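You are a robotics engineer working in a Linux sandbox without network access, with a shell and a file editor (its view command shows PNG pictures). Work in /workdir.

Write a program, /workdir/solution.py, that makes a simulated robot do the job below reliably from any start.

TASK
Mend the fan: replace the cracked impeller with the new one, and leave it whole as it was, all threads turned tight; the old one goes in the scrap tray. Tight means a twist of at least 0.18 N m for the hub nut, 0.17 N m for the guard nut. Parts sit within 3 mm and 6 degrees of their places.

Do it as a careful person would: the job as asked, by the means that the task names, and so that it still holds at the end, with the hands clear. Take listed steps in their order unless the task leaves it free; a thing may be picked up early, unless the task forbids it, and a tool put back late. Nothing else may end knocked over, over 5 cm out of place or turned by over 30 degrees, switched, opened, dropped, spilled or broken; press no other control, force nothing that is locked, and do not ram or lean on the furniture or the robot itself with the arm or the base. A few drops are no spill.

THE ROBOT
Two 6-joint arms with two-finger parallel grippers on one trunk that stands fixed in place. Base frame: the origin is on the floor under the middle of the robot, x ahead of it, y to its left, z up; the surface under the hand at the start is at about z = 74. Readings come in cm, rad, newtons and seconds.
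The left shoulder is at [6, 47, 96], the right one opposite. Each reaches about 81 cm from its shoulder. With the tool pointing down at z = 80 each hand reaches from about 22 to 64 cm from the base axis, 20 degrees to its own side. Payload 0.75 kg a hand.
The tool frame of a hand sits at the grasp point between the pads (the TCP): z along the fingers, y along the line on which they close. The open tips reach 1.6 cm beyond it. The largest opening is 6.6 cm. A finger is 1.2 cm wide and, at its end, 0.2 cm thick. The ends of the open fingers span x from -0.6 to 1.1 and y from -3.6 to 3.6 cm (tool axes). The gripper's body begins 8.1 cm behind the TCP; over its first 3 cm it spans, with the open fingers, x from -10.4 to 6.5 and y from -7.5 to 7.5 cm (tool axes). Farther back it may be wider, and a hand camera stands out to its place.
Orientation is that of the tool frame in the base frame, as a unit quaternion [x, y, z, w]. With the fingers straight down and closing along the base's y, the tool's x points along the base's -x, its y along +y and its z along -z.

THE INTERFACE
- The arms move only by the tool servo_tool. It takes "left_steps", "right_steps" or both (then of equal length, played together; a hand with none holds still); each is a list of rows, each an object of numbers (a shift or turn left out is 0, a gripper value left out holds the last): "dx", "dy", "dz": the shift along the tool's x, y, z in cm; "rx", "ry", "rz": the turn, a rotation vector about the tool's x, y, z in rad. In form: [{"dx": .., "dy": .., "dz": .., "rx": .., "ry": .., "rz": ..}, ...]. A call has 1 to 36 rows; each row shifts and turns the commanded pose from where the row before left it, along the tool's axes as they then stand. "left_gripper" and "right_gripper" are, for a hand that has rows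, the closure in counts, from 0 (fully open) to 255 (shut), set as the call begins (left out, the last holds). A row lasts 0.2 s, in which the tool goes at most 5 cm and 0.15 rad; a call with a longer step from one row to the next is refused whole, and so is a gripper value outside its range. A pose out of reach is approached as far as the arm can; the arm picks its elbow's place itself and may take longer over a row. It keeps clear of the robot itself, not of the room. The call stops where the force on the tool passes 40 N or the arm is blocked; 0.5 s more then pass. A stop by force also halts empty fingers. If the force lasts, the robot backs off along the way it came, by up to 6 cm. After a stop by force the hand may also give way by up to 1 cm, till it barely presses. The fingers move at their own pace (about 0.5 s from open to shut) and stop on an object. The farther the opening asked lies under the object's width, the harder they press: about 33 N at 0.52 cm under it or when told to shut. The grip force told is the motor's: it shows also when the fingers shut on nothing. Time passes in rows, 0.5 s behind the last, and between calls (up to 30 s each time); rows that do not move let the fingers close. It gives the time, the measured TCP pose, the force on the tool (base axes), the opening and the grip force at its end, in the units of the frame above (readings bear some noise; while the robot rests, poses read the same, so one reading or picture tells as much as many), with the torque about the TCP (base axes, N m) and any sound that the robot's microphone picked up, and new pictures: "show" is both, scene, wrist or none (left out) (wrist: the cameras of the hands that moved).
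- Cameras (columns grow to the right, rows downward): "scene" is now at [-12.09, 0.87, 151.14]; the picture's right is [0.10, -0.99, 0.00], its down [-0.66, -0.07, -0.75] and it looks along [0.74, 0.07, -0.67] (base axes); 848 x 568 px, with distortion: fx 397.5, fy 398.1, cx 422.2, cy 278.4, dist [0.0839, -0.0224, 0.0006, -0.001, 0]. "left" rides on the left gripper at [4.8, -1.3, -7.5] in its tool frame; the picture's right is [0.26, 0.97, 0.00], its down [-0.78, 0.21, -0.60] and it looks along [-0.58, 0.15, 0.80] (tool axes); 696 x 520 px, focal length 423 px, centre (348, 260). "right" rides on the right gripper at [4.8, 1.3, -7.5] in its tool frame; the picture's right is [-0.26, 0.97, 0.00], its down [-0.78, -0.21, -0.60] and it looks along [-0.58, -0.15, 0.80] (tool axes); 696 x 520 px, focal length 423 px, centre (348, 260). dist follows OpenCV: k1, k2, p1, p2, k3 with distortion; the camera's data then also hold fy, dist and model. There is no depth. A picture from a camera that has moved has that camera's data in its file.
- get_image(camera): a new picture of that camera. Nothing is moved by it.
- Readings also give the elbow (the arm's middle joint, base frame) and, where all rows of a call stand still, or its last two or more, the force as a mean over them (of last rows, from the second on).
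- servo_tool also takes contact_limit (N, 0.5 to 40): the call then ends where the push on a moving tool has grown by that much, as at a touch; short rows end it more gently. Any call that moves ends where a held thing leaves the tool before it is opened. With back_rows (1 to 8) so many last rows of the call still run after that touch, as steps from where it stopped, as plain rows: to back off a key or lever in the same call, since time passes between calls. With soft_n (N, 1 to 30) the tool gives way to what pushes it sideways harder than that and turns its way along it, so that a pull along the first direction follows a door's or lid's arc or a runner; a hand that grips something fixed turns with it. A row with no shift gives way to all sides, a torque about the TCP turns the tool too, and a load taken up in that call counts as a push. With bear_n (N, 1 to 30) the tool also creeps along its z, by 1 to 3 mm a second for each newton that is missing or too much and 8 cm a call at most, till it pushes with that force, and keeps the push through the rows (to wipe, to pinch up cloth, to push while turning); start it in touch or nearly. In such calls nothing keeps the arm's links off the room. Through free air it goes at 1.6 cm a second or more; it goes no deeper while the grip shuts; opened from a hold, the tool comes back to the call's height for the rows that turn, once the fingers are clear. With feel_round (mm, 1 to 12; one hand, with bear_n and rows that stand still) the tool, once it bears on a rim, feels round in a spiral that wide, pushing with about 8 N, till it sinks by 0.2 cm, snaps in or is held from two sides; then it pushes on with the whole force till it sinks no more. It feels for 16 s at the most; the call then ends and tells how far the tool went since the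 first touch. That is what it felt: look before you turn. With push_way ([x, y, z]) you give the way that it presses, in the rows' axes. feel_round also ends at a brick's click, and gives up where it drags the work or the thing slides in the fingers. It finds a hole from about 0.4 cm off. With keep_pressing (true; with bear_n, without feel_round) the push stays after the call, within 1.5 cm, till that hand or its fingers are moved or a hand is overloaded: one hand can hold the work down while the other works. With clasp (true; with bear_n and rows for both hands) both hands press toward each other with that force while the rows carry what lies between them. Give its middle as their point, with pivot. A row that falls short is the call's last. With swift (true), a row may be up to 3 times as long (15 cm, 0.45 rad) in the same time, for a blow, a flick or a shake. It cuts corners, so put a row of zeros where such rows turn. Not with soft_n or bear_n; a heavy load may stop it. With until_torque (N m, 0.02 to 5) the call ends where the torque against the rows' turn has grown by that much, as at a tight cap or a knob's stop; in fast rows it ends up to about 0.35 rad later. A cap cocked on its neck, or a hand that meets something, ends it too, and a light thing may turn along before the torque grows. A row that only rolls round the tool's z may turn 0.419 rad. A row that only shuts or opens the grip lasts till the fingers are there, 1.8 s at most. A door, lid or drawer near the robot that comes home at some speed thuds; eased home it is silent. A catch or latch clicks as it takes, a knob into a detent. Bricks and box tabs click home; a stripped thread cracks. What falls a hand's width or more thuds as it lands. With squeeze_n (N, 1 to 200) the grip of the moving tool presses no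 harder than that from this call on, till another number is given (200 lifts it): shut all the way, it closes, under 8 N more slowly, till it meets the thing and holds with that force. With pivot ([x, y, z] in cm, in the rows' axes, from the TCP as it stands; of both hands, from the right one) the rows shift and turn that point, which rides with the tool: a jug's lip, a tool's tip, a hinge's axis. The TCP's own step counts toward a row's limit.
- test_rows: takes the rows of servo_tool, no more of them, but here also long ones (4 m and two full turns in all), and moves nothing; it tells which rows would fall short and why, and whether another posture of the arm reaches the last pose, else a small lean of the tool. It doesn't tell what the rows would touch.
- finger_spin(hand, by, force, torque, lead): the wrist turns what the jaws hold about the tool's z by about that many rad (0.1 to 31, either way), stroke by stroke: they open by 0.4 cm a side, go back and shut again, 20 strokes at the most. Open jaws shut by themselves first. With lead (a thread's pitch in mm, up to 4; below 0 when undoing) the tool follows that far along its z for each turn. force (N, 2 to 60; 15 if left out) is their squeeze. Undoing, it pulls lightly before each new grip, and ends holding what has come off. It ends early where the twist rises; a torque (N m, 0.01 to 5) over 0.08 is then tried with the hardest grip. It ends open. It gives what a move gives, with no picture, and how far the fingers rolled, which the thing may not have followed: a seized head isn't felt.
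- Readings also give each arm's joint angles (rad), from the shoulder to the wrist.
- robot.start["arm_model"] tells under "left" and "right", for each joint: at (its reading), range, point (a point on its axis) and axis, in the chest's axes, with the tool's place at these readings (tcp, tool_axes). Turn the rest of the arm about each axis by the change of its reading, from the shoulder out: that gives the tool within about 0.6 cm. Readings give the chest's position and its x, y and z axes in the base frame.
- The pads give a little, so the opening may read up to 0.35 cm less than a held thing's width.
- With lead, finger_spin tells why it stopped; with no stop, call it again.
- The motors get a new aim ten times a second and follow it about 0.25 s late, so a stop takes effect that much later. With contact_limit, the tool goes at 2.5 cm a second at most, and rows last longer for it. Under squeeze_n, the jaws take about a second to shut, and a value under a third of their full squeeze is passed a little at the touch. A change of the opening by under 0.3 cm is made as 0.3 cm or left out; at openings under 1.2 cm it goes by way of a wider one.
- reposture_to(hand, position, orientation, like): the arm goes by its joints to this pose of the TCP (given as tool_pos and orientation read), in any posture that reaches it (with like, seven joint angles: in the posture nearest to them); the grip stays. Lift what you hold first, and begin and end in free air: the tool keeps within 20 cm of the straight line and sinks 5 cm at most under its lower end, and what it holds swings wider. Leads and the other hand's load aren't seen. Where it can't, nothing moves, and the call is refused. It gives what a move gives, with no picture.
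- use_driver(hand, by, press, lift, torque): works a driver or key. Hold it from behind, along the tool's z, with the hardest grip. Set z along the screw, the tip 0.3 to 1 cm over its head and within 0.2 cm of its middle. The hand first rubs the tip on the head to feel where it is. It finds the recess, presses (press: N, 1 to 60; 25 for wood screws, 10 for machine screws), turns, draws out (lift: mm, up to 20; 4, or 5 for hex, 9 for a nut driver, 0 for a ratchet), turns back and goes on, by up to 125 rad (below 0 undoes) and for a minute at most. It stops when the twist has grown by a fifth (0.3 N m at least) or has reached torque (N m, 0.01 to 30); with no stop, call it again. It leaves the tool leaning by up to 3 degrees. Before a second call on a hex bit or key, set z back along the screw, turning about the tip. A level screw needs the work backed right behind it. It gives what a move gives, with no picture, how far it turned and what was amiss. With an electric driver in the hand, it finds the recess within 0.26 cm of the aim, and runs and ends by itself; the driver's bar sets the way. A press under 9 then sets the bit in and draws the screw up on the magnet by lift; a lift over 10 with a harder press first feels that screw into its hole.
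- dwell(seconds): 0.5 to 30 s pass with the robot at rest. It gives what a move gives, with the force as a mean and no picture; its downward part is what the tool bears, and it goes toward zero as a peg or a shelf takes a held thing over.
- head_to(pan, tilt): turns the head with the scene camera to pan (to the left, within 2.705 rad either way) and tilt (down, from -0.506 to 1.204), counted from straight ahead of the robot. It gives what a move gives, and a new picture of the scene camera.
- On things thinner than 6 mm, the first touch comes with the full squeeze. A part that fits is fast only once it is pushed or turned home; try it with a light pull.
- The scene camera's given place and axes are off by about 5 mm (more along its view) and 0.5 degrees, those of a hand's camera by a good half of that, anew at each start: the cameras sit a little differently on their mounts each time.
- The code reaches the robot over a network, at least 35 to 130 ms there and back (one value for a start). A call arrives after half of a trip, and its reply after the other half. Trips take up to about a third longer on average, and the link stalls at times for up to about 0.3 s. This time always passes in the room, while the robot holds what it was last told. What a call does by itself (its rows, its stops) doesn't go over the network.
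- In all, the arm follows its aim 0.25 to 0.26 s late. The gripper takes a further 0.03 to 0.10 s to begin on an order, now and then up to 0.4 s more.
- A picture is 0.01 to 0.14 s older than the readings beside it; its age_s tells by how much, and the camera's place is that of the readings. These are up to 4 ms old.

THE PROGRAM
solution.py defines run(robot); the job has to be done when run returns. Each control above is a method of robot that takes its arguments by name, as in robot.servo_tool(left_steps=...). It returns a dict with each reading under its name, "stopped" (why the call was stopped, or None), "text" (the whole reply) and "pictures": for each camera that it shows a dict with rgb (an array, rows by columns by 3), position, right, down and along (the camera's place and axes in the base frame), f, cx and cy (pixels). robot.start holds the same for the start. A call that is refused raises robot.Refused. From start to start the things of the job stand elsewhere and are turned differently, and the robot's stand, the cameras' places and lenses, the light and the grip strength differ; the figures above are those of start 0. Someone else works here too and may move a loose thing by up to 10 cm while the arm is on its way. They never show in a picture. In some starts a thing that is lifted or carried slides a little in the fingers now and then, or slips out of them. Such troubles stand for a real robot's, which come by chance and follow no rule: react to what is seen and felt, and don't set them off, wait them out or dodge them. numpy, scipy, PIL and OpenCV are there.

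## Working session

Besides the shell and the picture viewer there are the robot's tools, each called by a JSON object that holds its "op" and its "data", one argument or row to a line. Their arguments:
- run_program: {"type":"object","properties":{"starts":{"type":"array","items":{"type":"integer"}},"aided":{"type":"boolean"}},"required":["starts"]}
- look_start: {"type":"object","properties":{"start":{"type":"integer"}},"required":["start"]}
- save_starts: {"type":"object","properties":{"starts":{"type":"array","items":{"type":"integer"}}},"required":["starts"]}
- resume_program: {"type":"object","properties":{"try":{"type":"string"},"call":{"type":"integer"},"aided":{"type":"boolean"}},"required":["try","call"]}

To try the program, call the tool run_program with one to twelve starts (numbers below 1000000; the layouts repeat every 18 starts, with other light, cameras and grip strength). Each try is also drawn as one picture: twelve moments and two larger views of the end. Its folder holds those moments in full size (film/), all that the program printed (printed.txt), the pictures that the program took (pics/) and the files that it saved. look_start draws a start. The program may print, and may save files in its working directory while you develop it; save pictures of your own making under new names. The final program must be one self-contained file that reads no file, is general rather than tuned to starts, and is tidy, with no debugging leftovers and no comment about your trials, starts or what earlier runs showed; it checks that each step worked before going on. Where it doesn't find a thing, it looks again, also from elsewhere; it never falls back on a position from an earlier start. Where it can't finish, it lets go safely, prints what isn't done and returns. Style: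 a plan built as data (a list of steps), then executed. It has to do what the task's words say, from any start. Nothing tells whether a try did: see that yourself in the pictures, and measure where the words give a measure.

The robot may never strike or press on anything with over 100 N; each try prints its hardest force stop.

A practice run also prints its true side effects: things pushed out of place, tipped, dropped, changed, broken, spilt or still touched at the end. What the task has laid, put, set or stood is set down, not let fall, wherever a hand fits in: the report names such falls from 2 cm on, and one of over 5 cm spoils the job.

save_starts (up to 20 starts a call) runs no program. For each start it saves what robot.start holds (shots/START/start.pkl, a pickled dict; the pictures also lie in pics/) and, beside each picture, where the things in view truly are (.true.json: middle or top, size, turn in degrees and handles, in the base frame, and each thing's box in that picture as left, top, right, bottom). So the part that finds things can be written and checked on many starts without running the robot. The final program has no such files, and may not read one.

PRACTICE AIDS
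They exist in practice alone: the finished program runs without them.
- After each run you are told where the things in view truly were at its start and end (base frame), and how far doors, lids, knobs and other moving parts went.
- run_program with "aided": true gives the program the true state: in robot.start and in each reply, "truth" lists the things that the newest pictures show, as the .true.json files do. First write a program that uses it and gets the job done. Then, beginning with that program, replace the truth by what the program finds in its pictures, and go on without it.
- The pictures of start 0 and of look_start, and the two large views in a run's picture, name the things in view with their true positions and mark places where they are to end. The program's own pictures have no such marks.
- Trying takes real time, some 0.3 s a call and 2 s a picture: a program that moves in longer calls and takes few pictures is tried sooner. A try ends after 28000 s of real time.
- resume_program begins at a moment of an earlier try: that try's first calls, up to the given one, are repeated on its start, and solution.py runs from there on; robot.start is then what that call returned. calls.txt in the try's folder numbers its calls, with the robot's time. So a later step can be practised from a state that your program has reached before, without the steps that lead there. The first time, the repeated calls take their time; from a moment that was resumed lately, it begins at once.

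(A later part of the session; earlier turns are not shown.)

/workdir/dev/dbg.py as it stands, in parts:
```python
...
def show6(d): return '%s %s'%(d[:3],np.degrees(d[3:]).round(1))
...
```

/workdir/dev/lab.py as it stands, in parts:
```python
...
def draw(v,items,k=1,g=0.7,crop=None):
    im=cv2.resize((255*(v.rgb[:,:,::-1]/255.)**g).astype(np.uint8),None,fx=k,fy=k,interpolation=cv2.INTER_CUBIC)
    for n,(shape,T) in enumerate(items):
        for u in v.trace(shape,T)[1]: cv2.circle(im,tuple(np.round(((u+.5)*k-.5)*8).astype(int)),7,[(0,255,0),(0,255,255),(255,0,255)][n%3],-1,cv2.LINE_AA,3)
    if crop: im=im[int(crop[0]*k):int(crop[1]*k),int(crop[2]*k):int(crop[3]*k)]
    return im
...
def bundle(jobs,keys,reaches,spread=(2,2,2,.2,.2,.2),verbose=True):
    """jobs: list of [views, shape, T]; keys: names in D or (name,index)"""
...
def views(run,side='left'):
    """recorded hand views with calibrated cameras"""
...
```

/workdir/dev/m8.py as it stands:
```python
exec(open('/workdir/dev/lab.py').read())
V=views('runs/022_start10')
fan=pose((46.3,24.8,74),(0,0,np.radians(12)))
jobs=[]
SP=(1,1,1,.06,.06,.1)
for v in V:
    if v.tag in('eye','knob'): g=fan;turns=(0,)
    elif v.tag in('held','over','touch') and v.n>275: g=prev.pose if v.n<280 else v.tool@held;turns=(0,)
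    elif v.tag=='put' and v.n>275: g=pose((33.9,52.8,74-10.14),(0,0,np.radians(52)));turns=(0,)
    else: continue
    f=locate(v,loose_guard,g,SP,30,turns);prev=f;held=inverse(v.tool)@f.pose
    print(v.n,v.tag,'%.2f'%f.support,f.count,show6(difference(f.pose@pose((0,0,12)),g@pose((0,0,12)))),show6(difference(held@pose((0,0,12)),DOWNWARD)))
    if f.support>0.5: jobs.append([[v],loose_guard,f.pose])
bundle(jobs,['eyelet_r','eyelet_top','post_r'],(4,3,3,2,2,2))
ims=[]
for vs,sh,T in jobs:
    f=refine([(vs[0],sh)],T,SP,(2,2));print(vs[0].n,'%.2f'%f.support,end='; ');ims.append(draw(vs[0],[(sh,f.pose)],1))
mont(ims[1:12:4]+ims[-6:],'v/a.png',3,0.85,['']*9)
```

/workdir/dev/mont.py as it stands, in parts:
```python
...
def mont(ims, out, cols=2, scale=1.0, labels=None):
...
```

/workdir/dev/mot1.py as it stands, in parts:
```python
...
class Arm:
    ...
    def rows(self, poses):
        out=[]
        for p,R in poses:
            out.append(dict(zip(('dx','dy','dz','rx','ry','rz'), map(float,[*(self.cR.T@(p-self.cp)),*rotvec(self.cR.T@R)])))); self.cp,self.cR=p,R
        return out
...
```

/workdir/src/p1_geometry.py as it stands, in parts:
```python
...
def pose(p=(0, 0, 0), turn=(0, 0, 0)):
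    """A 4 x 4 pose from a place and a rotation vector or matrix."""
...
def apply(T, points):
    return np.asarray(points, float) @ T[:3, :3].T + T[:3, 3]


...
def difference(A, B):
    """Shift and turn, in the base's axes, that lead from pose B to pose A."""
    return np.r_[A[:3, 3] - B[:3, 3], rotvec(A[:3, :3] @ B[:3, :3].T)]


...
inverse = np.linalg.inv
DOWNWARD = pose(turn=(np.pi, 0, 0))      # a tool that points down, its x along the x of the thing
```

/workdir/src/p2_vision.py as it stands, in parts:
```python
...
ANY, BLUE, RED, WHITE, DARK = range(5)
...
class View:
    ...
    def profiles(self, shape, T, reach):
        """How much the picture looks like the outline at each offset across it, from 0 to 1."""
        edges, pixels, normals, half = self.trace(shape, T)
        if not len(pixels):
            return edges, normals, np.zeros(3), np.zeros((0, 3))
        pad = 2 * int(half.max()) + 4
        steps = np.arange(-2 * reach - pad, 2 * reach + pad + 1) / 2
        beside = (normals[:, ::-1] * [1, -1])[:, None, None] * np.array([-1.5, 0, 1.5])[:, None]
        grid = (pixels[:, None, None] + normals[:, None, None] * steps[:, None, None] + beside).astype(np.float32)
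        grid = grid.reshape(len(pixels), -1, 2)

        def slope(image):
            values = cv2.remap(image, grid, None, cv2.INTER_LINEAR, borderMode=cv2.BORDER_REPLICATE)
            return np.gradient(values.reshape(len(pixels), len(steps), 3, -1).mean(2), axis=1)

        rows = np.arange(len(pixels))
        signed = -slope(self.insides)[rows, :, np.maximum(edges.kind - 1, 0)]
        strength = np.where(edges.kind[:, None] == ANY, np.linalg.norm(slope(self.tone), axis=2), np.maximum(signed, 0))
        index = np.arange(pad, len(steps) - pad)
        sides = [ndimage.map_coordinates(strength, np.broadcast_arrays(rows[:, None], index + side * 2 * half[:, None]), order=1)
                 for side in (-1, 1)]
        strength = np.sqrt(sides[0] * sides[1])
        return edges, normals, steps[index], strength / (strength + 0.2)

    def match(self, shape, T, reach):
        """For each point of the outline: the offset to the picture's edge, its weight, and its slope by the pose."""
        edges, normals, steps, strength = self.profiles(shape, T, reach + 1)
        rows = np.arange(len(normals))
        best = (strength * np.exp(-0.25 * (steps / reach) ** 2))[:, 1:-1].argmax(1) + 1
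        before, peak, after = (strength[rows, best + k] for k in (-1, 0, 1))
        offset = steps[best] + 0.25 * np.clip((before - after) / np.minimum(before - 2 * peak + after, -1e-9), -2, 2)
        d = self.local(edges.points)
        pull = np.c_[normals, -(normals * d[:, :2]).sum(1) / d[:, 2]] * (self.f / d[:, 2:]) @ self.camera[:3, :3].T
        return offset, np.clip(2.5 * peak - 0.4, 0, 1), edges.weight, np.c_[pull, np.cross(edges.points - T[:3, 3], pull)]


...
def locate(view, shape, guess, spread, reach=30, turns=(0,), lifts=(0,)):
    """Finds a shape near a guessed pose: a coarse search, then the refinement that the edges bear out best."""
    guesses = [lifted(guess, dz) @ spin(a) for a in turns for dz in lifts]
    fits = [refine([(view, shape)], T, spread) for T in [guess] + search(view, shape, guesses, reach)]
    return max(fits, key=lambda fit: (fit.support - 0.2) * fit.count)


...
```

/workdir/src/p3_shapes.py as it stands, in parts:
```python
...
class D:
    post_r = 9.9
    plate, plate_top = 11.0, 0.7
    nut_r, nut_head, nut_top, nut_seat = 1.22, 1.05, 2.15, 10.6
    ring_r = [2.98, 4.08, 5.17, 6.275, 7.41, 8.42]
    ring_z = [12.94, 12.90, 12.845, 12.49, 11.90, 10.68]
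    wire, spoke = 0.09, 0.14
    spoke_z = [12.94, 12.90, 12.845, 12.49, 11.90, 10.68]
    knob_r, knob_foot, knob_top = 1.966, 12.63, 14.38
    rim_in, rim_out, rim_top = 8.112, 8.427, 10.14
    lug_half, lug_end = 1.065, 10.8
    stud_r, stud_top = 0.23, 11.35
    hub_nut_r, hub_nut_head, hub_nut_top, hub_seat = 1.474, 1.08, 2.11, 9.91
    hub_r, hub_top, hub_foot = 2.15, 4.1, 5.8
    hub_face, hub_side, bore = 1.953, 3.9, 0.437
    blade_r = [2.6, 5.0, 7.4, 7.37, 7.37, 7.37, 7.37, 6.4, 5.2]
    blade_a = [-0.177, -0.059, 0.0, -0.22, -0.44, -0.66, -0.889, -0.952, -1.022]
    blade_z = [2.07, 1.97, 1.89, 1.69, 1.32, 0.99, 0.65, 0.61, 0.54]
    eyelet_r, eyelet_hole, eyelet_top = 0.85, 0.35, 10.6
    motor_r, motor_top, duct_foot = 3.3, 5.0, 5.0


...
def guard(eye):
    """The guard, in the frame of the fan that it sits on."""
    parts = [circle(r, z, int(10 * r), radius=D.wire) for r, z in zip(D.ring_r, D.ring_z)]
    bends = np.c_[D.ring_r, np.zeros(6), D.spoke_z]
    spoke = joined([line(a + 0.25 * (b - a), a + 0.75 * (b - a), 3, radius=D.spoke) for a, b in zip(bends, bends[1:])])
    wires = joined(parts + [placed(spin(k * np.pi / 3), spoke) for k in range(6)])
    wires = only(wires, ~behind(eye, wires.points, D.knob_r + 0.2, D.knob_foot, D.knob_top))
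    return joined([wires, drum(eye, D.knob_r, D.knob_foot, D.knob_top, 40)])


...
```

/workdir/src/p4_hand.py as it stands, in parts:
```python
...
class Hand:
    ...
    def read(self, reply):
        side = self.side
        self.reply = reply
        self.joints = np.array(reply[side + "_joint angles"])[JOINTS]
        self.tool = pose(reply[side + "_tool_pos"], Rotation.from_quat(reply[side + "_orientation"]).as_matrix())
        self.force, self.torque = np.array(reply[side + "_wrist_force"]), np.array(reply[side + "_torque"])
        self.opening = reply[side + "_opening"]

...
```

View /workdir/v/a.png

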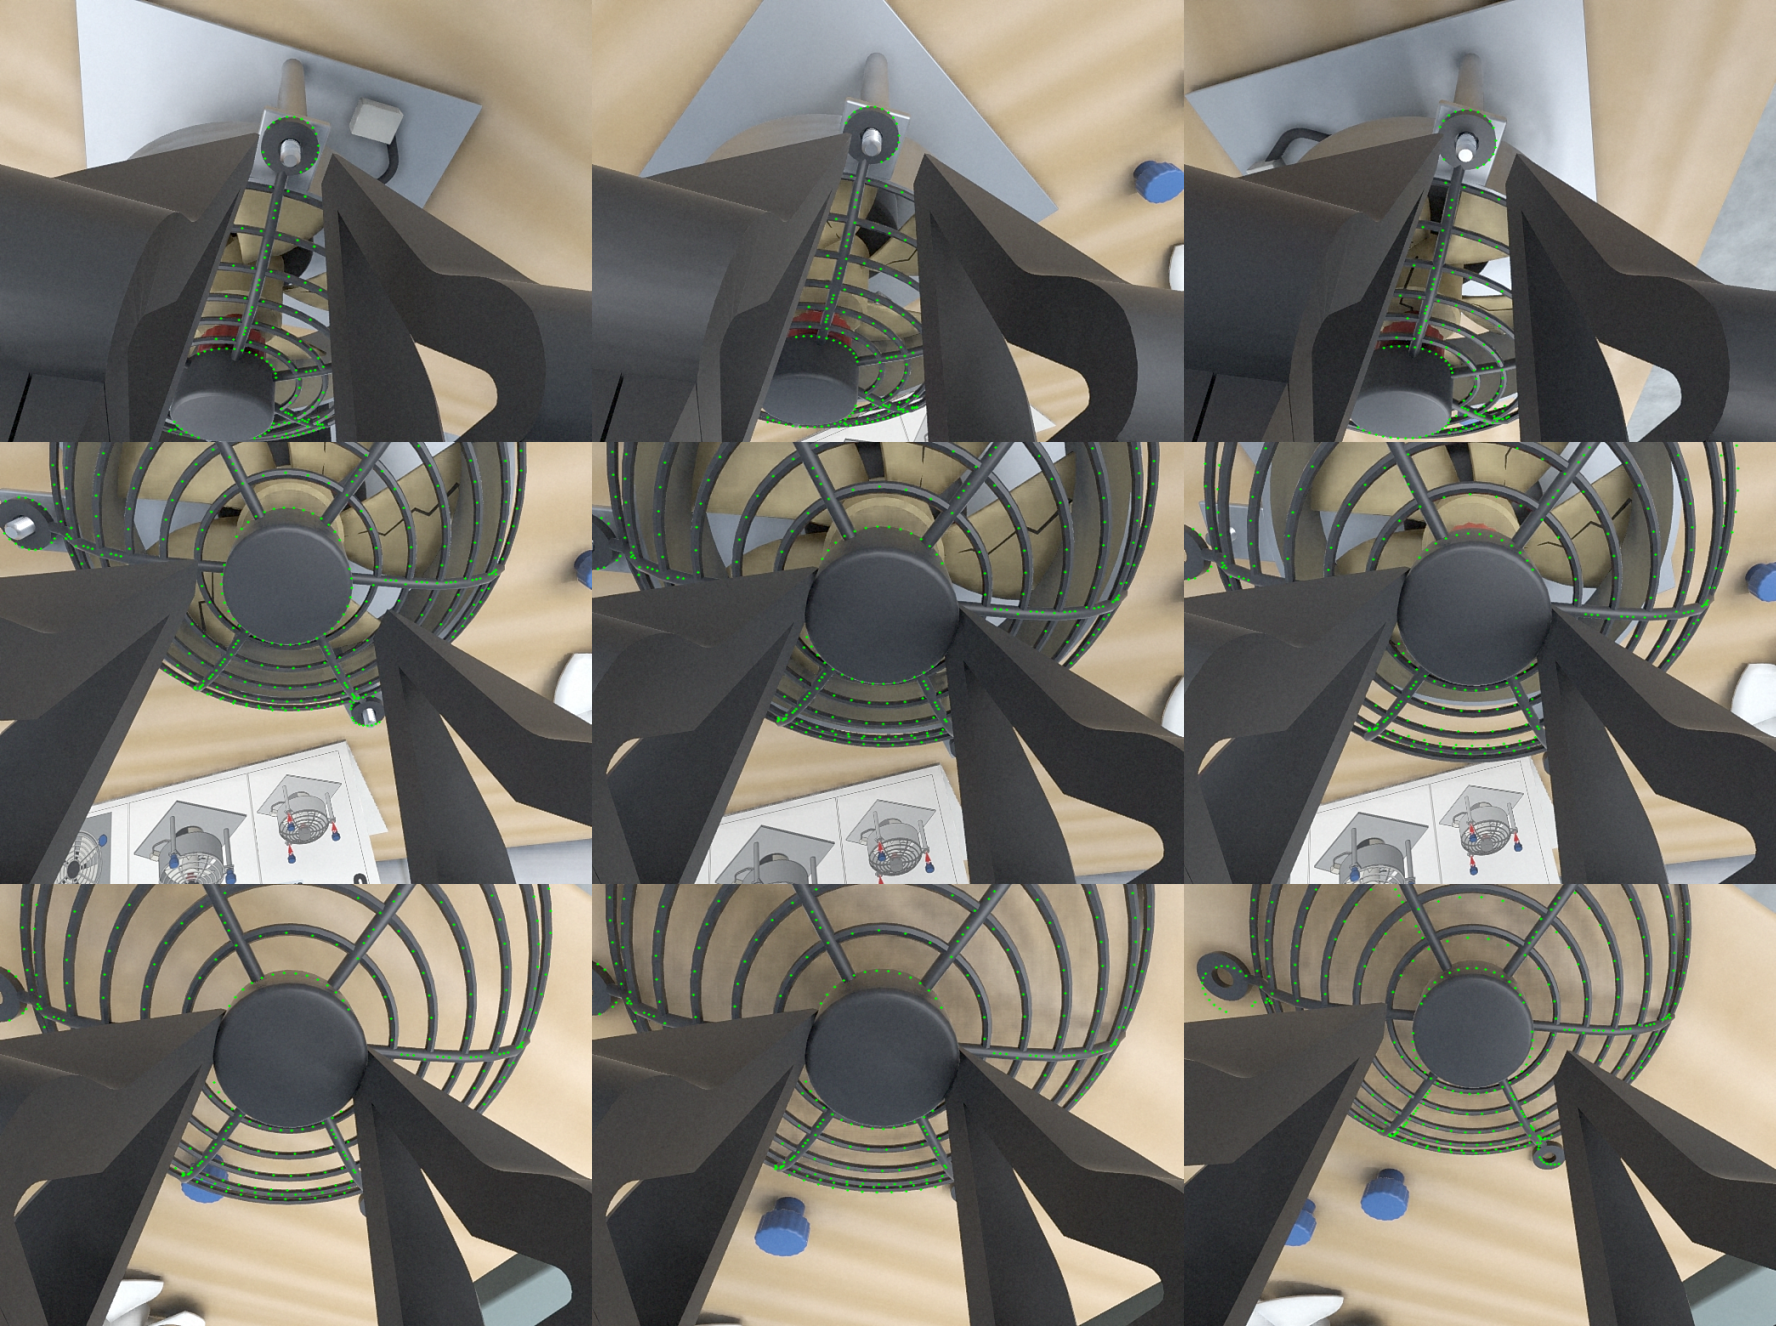

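```bash
cd /workdir; python3 - <<'E'
exec(open('/workdir/dev/lab.py').read())
V={v.n:v for v in views('runs/022_start10')}
W={v.n:v for v in views('runs/023_start10')}
ims=[draw(V[297],[],2.4,0.6,crop=(0,360,0,360)),draw(V[297],[],2.4,0.6,crop=(0,360,300,660)),draw(V[235],[],2.4,0.6,crop=(0,360,170,530)),draw(W[199],[],4.8,0.6,crop=(320,500,370,550))]
mont(ims,'v/a.png',2,1,['']*4)
E
```

```text
(no output)
```

View /workdir/v/a.png

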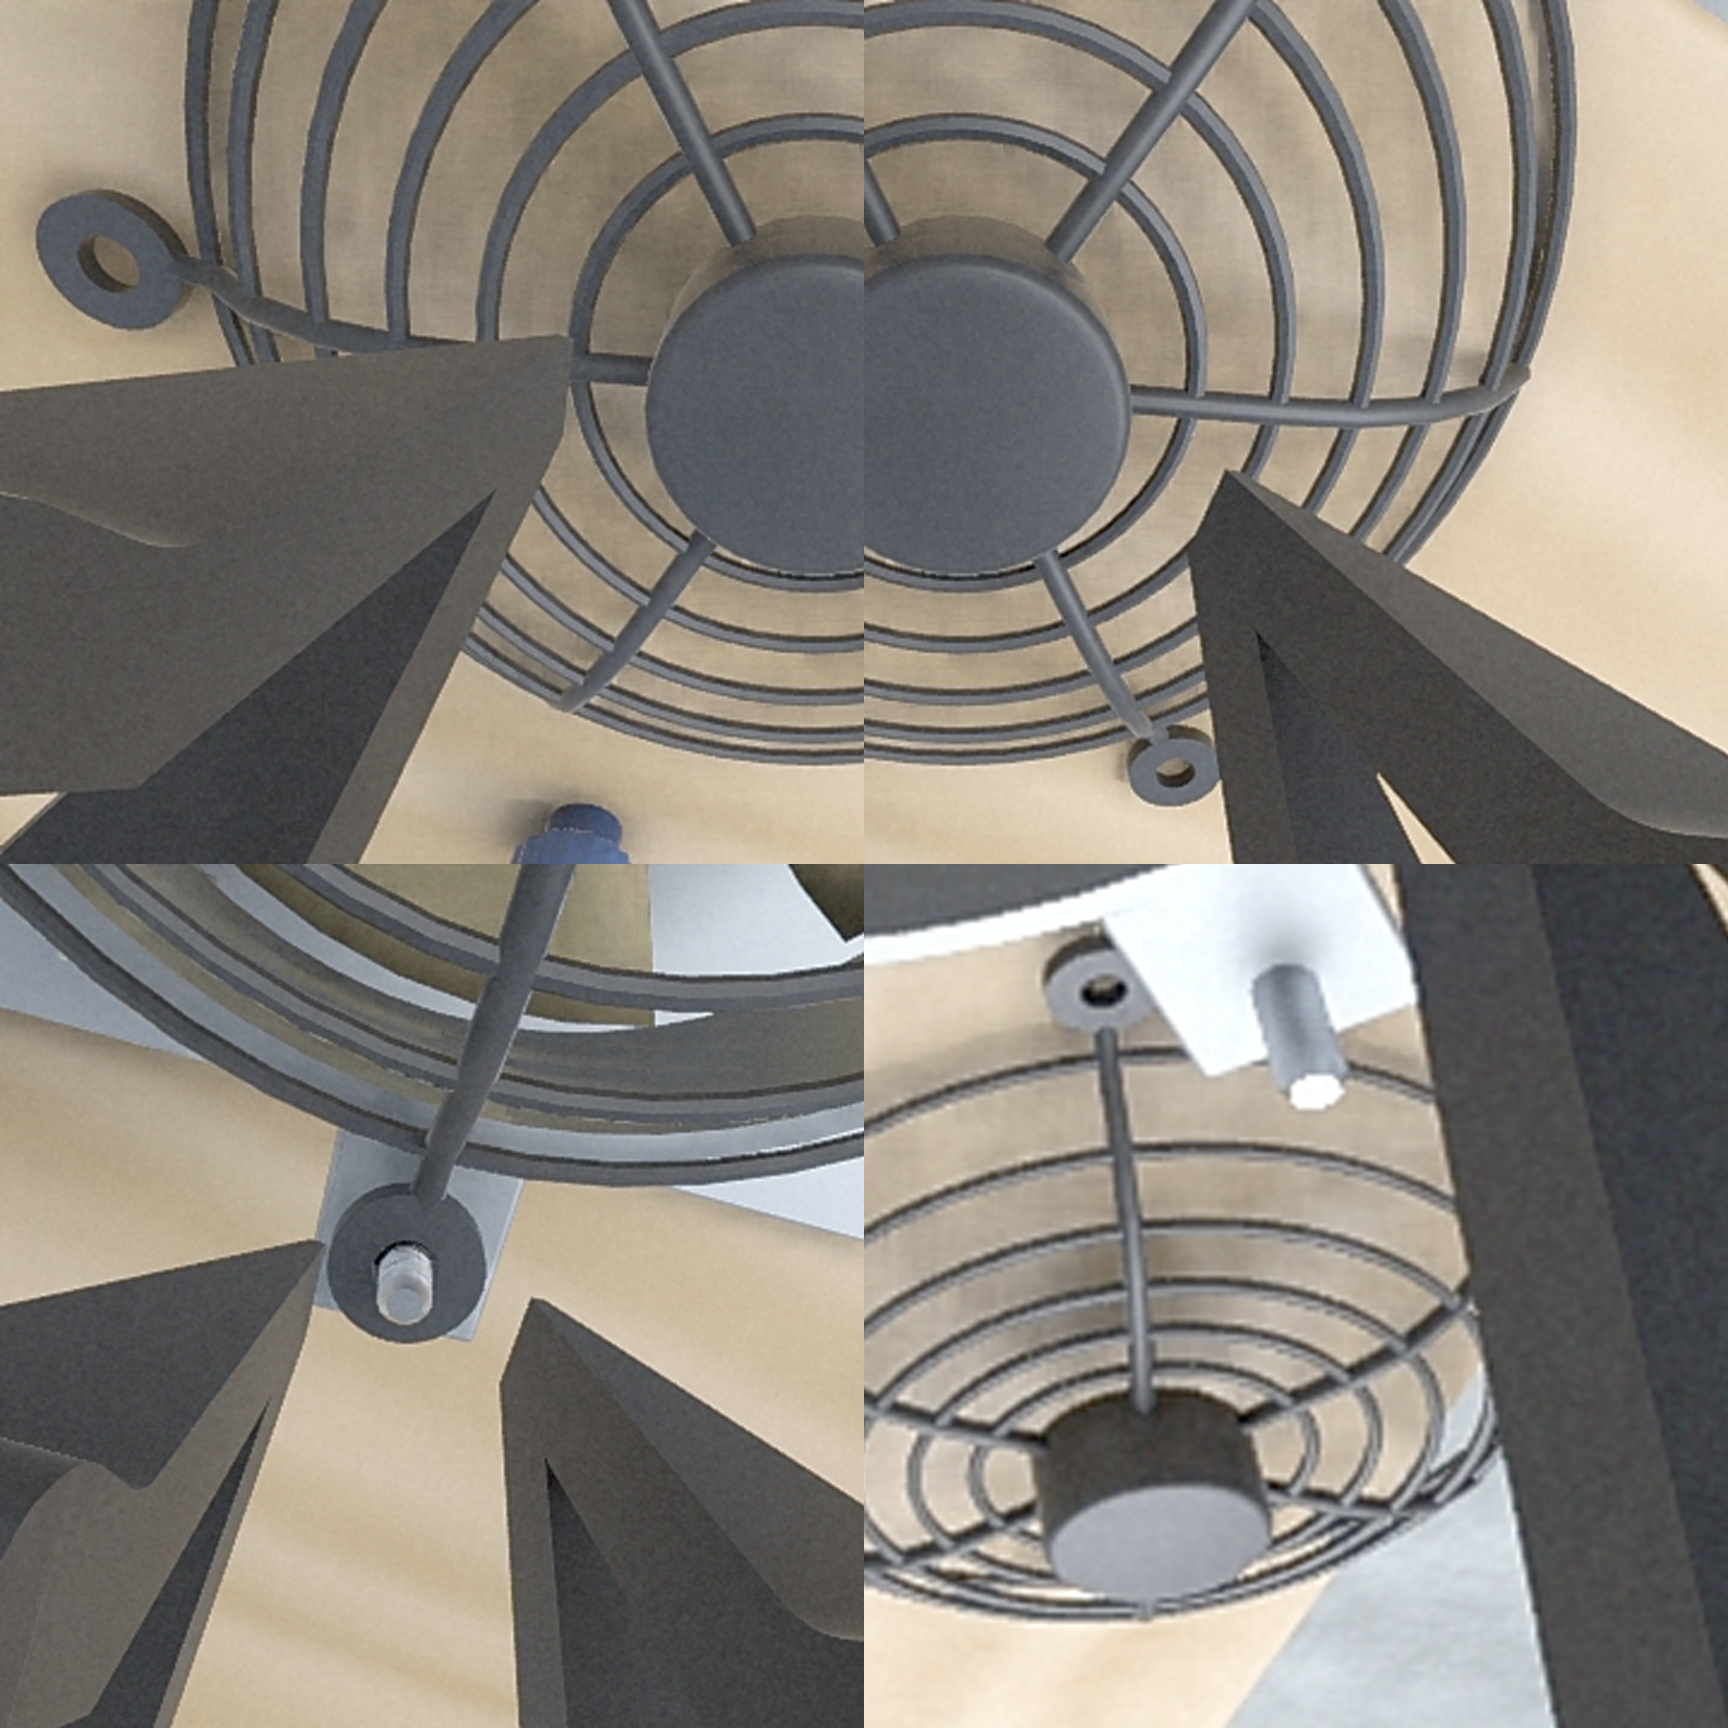

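```bash
cd /workdir; python3 - <<'E'
s=open('src/p2_vision.py').read()
old=s[s.index("        rows = np.arange(len(pixels))\n        signed"):s.index("    def match(")]
new='''        rows, index = np.arange(len(pixels))[:, None], np.arange(pad, len(steps) - pad)
        colour, width = slope(self.tone), np.round(2 * half).astype(int)[:, None]
        plain = np.sqrt(np.maximum((colour[rows, index - width] * colour[rows, index + width]).sum(2) * np.where(width, -1, 1), 0))
        signed = np.maximum(-slope(self.insides)[rows, index, np.maximum(edges.kind - 1, 0)[:, None]], 0)
        strength = np.where(edges.kind[:, None] == ANY, plain, signed)
        return edges, normals, steps[index], strength / (strength + np.maximum(0.2, 0.5 * strength.max(1, keepdims=True)))

'''
open('/tmp/p2_old.py','w').write(s)
open('src/p2_vision.py','w').write(s.replace(old,new))
s=open('src/p3_shapes.py').read()
s=s.replace("eyelet_r, eyelet_hole, eyelet_top = 0.85, 0.35, 10.6","eyelet_r, eyelet_top = 0.9, 10.58")
open('src/p3_shapes.py','w').write(s)
s=open('dev/m8.py').read()
s=s.replace("bundle(jobs,['eyelet_r','eyelet_top','post_r'],(4,3,3,2,2,2))","bundle(jobs,['eyelet_r','eyelet_top','knob_r','knob_foot','knob_top']+[(n,i) for n in ('ring_r','ring_z','spoke_z') for i in range(6)],(4,3,3,2,2,2))")
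open('dev/m8.py','w').write(s)
E
python3 dev/m8.py
```

```text
223 eye 0.66 453 [-0.1   0.31 -0.2 ] [ 1.3  0.8 -1.1] [-9.89  0.05  5.08] [-0.6  0.1  0.5]
227 eye 0.65 144 [-0.09  0.16 -0.2 ] [ 1.5  1.8 -1. ] [-10.12   0.04   1.87] [ 0.2 -1.6  0.3]
231 eye 0.72 65 [ 0.03  0.14 -0.42] [-0.5 -2.  -0.6] [-0.33 -9.86  2.64] [-3.9 -0.4 88.9]
235 eye 0.65 79 [ 0.53 -0.04  1.35] [-1.9  7.7  1.5] [ 9.4  -0.45  0.86] [ 11.7  -3.2 176.6]
239 eye 0.72 196 [-0.1   0.04 -0.46] [ 1.1  0.6 -1.5] [-10.16  -0.44   5.07] [ -0.8  -1.  120.8]
243 eye 0.55 162 [-0.1  -0.1  -0.42] [-0.1 -0.4 -2. ] [-10.07  -0.48   2.42] [ -1.2  -1.6 120.9]
247 eye 0.67 65 [ 0.1   0.18 -0.5 ] [ 2.   2.7 -0. ] [ -0.1  -10.18   2.58] [  -2.4   -1.4 -151.5]
251 eye 0.89 71 [-0.13  0.06 -0.51] [ 3.1  1.4 -1.4] [9.95 0.14 3.26] [  1.3  -1.8 -60.5]
255 eye 0.66 193 [ 0.35  0.33 -0.01] [ 0.5 -1.8 -1.3] [-9.73 -0.64  4.96] [   0.9    3.2 -119.5]
259 eye 0.65 148 [0.36 0.29 0.  ] [ 1.2 -2.  -1.6] [-9.91 -0.29  1.86] [   1.4    2.  -119.3]
263 eye 0.79 66 [0.28 0.18 0.01] [ 2.7  2.2 -1.2] [ 0.4  -9.72  2.04] [  0.6  -1.7 -29.5]
267 eye 0.59 76 [0.13 0.22 0.04] [1.9 2.7 0.4] [9.7  0.06 2.16] [ 1.5 -1.9 58. ]
271 knob 0.69 354 [ 0.13  0.27 -0.25] [ 0.9 -0.2 -1.2] [-0.14  0.2   9.9 ] [ -1.1  -0.9 139.7]
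274 knob 0.62 311 [ 0.14  0.2  -0.28] [ 0.9  0.2 -1.3] [ 0.01 -0.11  5.33] [  0.8  -0.5 139.7]
277 held 0.58 241 [ 0.04 -0.01  0.  ] [ 0.2  0.9 -0.2] [-0.02  0.03  3.23] [  0.3  -0.3 140.3]
288 held 0.54 253 [ 0.24 -0.09  0.01] [-1.5 -1.8 -0. ] [-0.27  0.06  3.2 ] [ -2.3  -1.7 140.3]
292 over 0.47 249 [-0.06 -0.03 -0.01] [ 0.2 -0.6  0.3] [-0.21  0.04  3.21] [ -3.2  -1.9 140.1]
294 touch 0.67 237 [-0.17 -0.05 -0.02] [-0.7  2.2  0.1] [-0.04  0.02  3.23] [ -0.3  -1.3 139.9]
297 put 0.56 322 [-0.6  -0.94 -0.42] [-0.2  0.5 -1.7] [-0.54  0.05  6.03] [ -0.   -0.8 138. ]
eyelet_r 0.912
eyelet_top 10.548
knob_r 1.968
knob_foot 12.512
knob_top 14.297
ring_r [2.954, 4.065, 5.172, 6.271, 7.405, 8.409]
ring_z [12.85, 12.799, 12.729, 12.389, 11.754, 10.58]
spoke_z [12.819, 12.824, 12.734, 12.384, 11.889, 10.534]
223 0.67; 227 0.70; 231 0.68; 235 0.63; 239 0.76; 243 0.65; 247 0.64; 251 0.87; 255 0.70; 259 0.63; 263 0.80; 267 0.62; 271 0.72; 274 0.71; 277 0.63; 288 0.53; 294 0.68; 297 0.70; 
```

View /workdir/v/a.png

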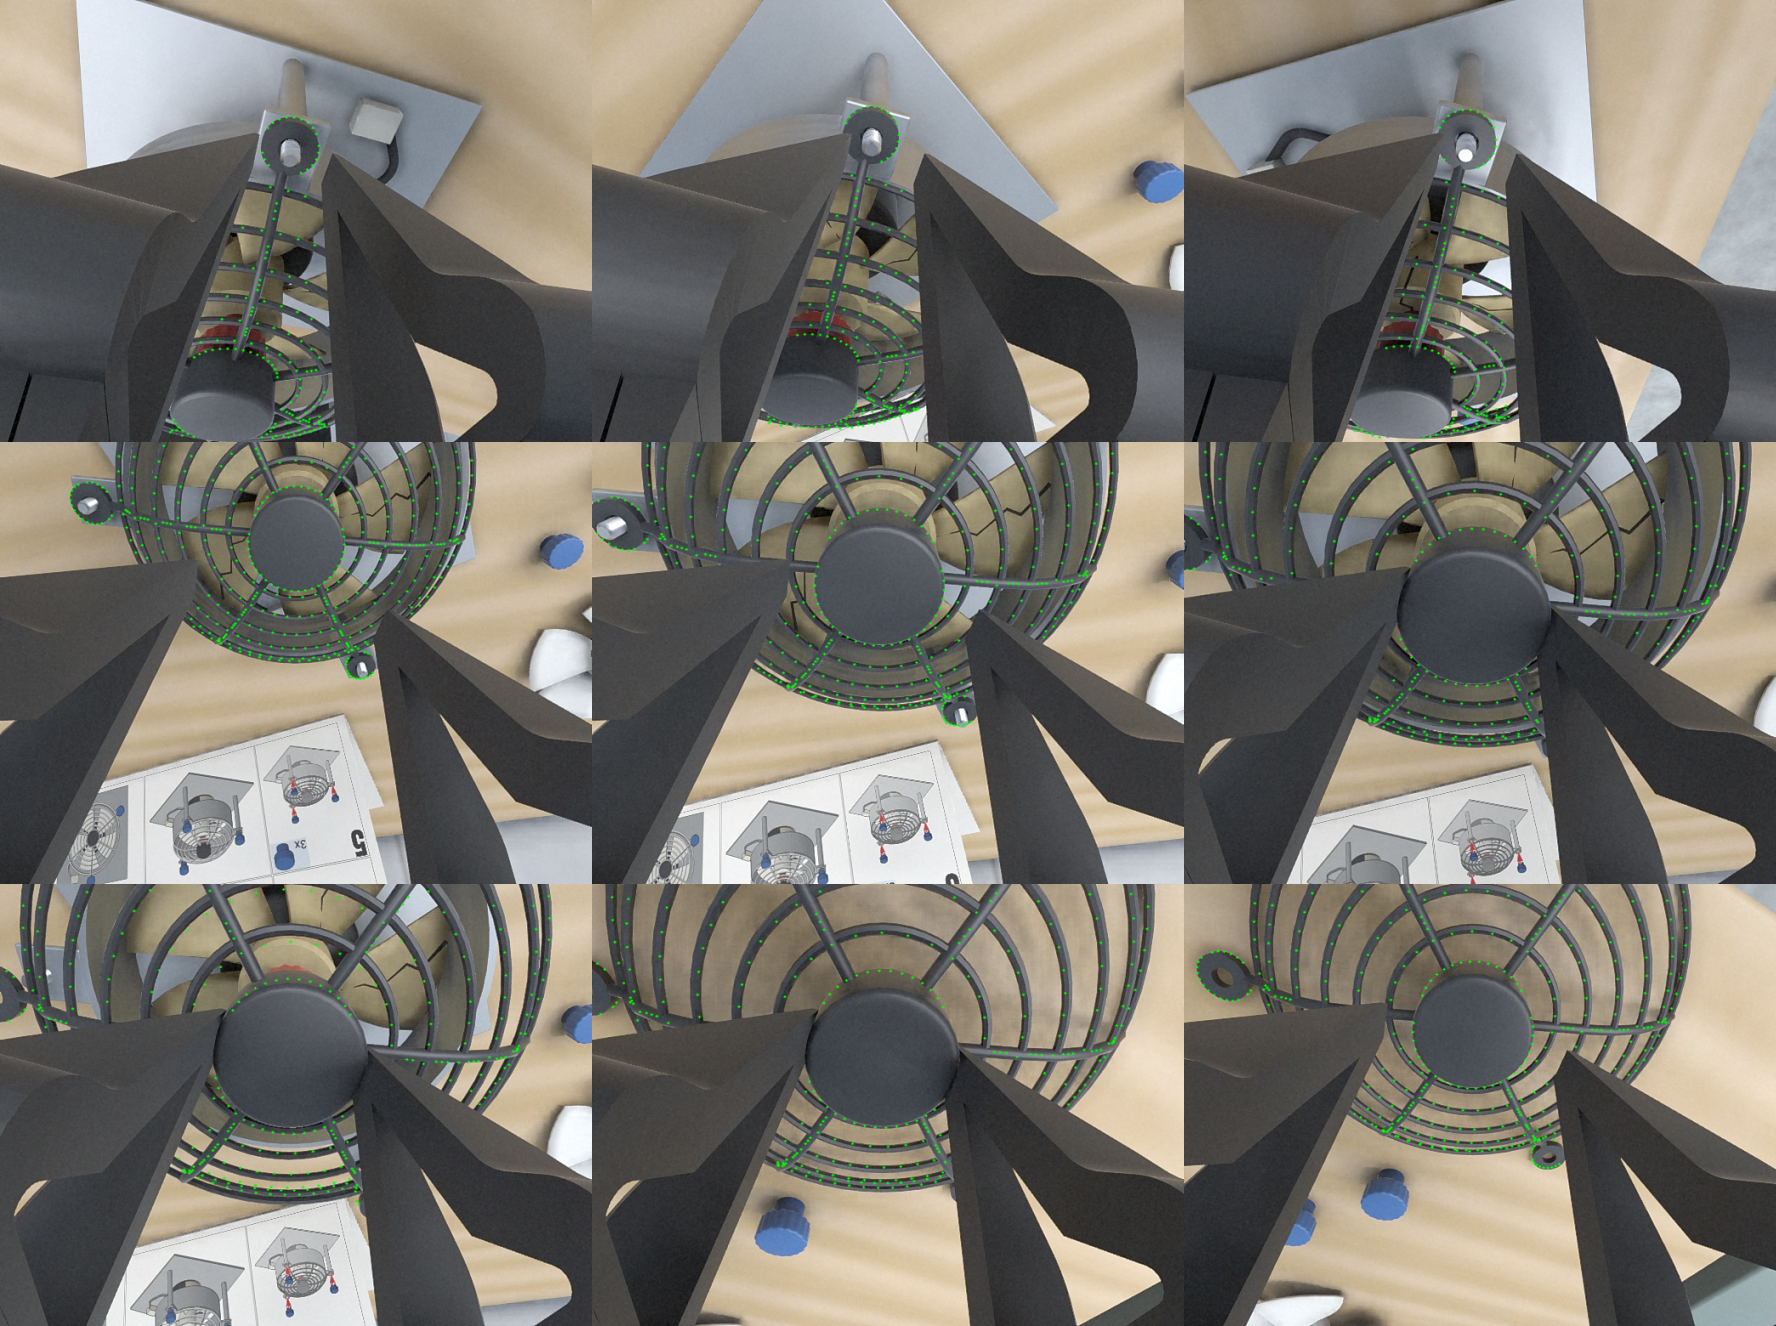

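```bash
cd /workdir; python3 - <<'E'
s=open('src/p2_vision.py').read()
old=s[s.index("        rows, index = np.arange(len(pixels))[:, None]"):s.index("    def match(")]
new='''        rows, index = np.arange(len(pixels))[:, None], np.arange(pad, len(steps) - pad)
        inward, width = -slope(self.insides)[rows[:, 0], :, np.maximum(edges.kind - 1, 0)], np.round(2 * half).astype(int)[:, None]
        wire = np.sqrt(np.maximum(inward[rows, index + width], 0) * np.maximum(-inward[rows, index - width], 0))
        strength = np.where(width > 0, wire, np.maximum(inward[rows, index], 0))
        strength = np.where(edges.kind[:, None] == ANY, np.linalg.norm(slope(self.tone)[rows, index], axis=2), strength)
        return edges, normals, steps[index], strength / (strength + 0.2)

'''
open('src/p2_vision.py','w').write(s.replace(old,new))
s=open('src/p3_shapes.py').read()
s=s.replace("radius=D.wire)","radius=D.wire, kind=DARK)").replace("radius=D.spoke)","radius=D.spoke, kind=DARK)")
open('src/p3_shapes.py','w').write(s)
E
cat > /tmp/w.py <<'E'
exec(open('/workdir/dev/lab.py').read())
V={v.n:v for v in views('runs/022_start10')}
v=V[297];g=pose((33.9,52.8,74-10.14),(0,0,np.radians(52)))
f=locate(v,loose_guard,g,(1,1,1,.06,.06,.1),30);print(f.support)
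for r in np.arange(0.07,0.2,0.01):
    D.wire=D.spoke=r
    e,n,st,S=v.profiles(guard,f.pose,3);S=S/(1-S)*.2;P=apply(inverse(f.pose),e.points);rr=np.linalg.norm(P[:,:2],axis=1)
    ring=np.abs((e.tangents@f.pose[:3,:3]*P)[:,:2].sum(1))<0.01
    print('%.2f'%r,np.array([S[ring&(np.abs(rr-x)<.1)].max(1).mean() for x in D.ring_r]),'%.2f'%S[~ring].max(1).mean())
E
python3 /tmp/w.py
```

```text
0.5131088769256061
0.07 [0.51 0.47 0.46 0.46 0.52 0.48] 0.28
0.08 [0.43 0.45 0.48 0.48 0.45 0.45] 0.31
0.09 [0.38 0.38 0.41 0.42 0.47 0.43] 0.32
0.10 [0.34 0.4  0.4  0.43 0.49 0.42] 0.30
0.11 [0.41 0.37 0.47 0.49 0.5  0.47] 0.27
0.12 [0.49 0.46 0.52 0.53 0.57 0.5 ] 0.21
0.13 [0.59 0.51 0.62 0.62 0.56 0.6 ] 0.18
0.14 [0.61 0.58 0.67 0.68 0.55 0.64] 0.18
0.15 [0.57 0.61 0.68 0.62 0.56 0.65] 0.25
0.16 [0.45 0.55 0.59 0.57 0.5  0.61] 0.35
0.17 [0.33 0.45 0.47 0.42 0.47 0.6 ] 0.48
0.18 [0.2  0.33 0.3  0.29 0.43 0.48] 0.52
0.19 [0.14 0.18 0.19 0.16 0.35 0.46] 0.55
```

```bash
cd /workdir; sed -i 's/wire, spoke = 0.09, 0.14/wire, spoke = 0.14, 0.195/; s/eyelet_r, eyelet_top = 0.9, 10.58/eyelet_r, eyelet_top = 0.9, 10.6/' src/p3_shapes.py
python3 - <<'E'
s=open('dev/m8.py').read()
s=s.replace("bundle(jobs,['eyelet_r','eyelet_top','knob_r'","bundle(jobs,['eyelet_r','knob_r'").replace("(4,3,3,2,2,2))","(5,4,4,3,3,2,2,2,2,2))")
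s=s.replace("print(vs[0].n,'%.2f'%f.support,end='; ')","print(vs[0].n,'%.2f'%f.support,show6(difference(inverse(vs[0].tool)@f.pose@pose((0,0,12)),DOWNWARD)))")
open('dev/m8.py','w').write(s)
E
python3 dev/m8.py | tail -26
```

```text
eyelet_r 0.903
knob_r 1.971
knob_foot 12.521
knob_top 14.299
ring_r [2.999, 4.098, 5.196, 6.298, 7.396, 8.393]
ring_z [12.866, 12.861, 12.758, 12.413, 11.76, 10.69]
spoke_z [12.833, 12.875, 12.726, 12.438, 11.697, 10.717]
223 0.62 [-9.85  0.03  4.95] [-0.2  0.6  0.6]
227 0.66 [-10.03  -0.08   1.76] [ 0.5 -0.1  0.6]
231 0.93 [-0.26 -9.8   2.27] [-0.2 -0.3 89.7]
235 0.96 [ 9.71 -0.04  2.34] [ -0.5  -0.8 179.8]
239 0.77 [-10.13  -0.46   4.95] [ -0.5  -1.3 120.9]
243 0.55 [-10.01  -0.32   2.29] [ -1.6   1.2 119.4]
247 0.89 [  0.14 -10.09   2.37] [  -0.4    1.4 -149.9]
251 0.80 [9.83 0.19 3.08] [  0.5   0.1 -60.3]
255 0.68 [-9.73 -0.76  4.88] [   0.8    1.9 -119. ]
259 0.60 [-9.87 -0.35  1.77] [   0.2    1.  -119.4]
263 0.86 [ 0.41 -9.75  1.94] [ -0.2   1.  -29.2]
267 0.92 [9.66 0.29 2.15] [-0.5 -0.  59.7]
271 0.72 [-0.14  0.22  9.84] [ -0.7  -0.6 139.7]
274 0.72 [ 0.   -0.1   5.23] [  0.8  -0.1 139.8]
277 0.57 [0.03 0.01 3.13] [ -1.   -0.1 140.2]
288 0.74 [-0.1   0.02  3.13] [ -7.8  -2.2 139.9]
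292 0.77 [-0.1   0.02  3.12] [ -7.9  -2.2 139.9]
294 0.72 [0.01 0.   3.12] [ -2.  -1. 140.]
297 0.86 [-0.5   0.04  5.9 ] [ -1.6  -1.5 140. ]
```

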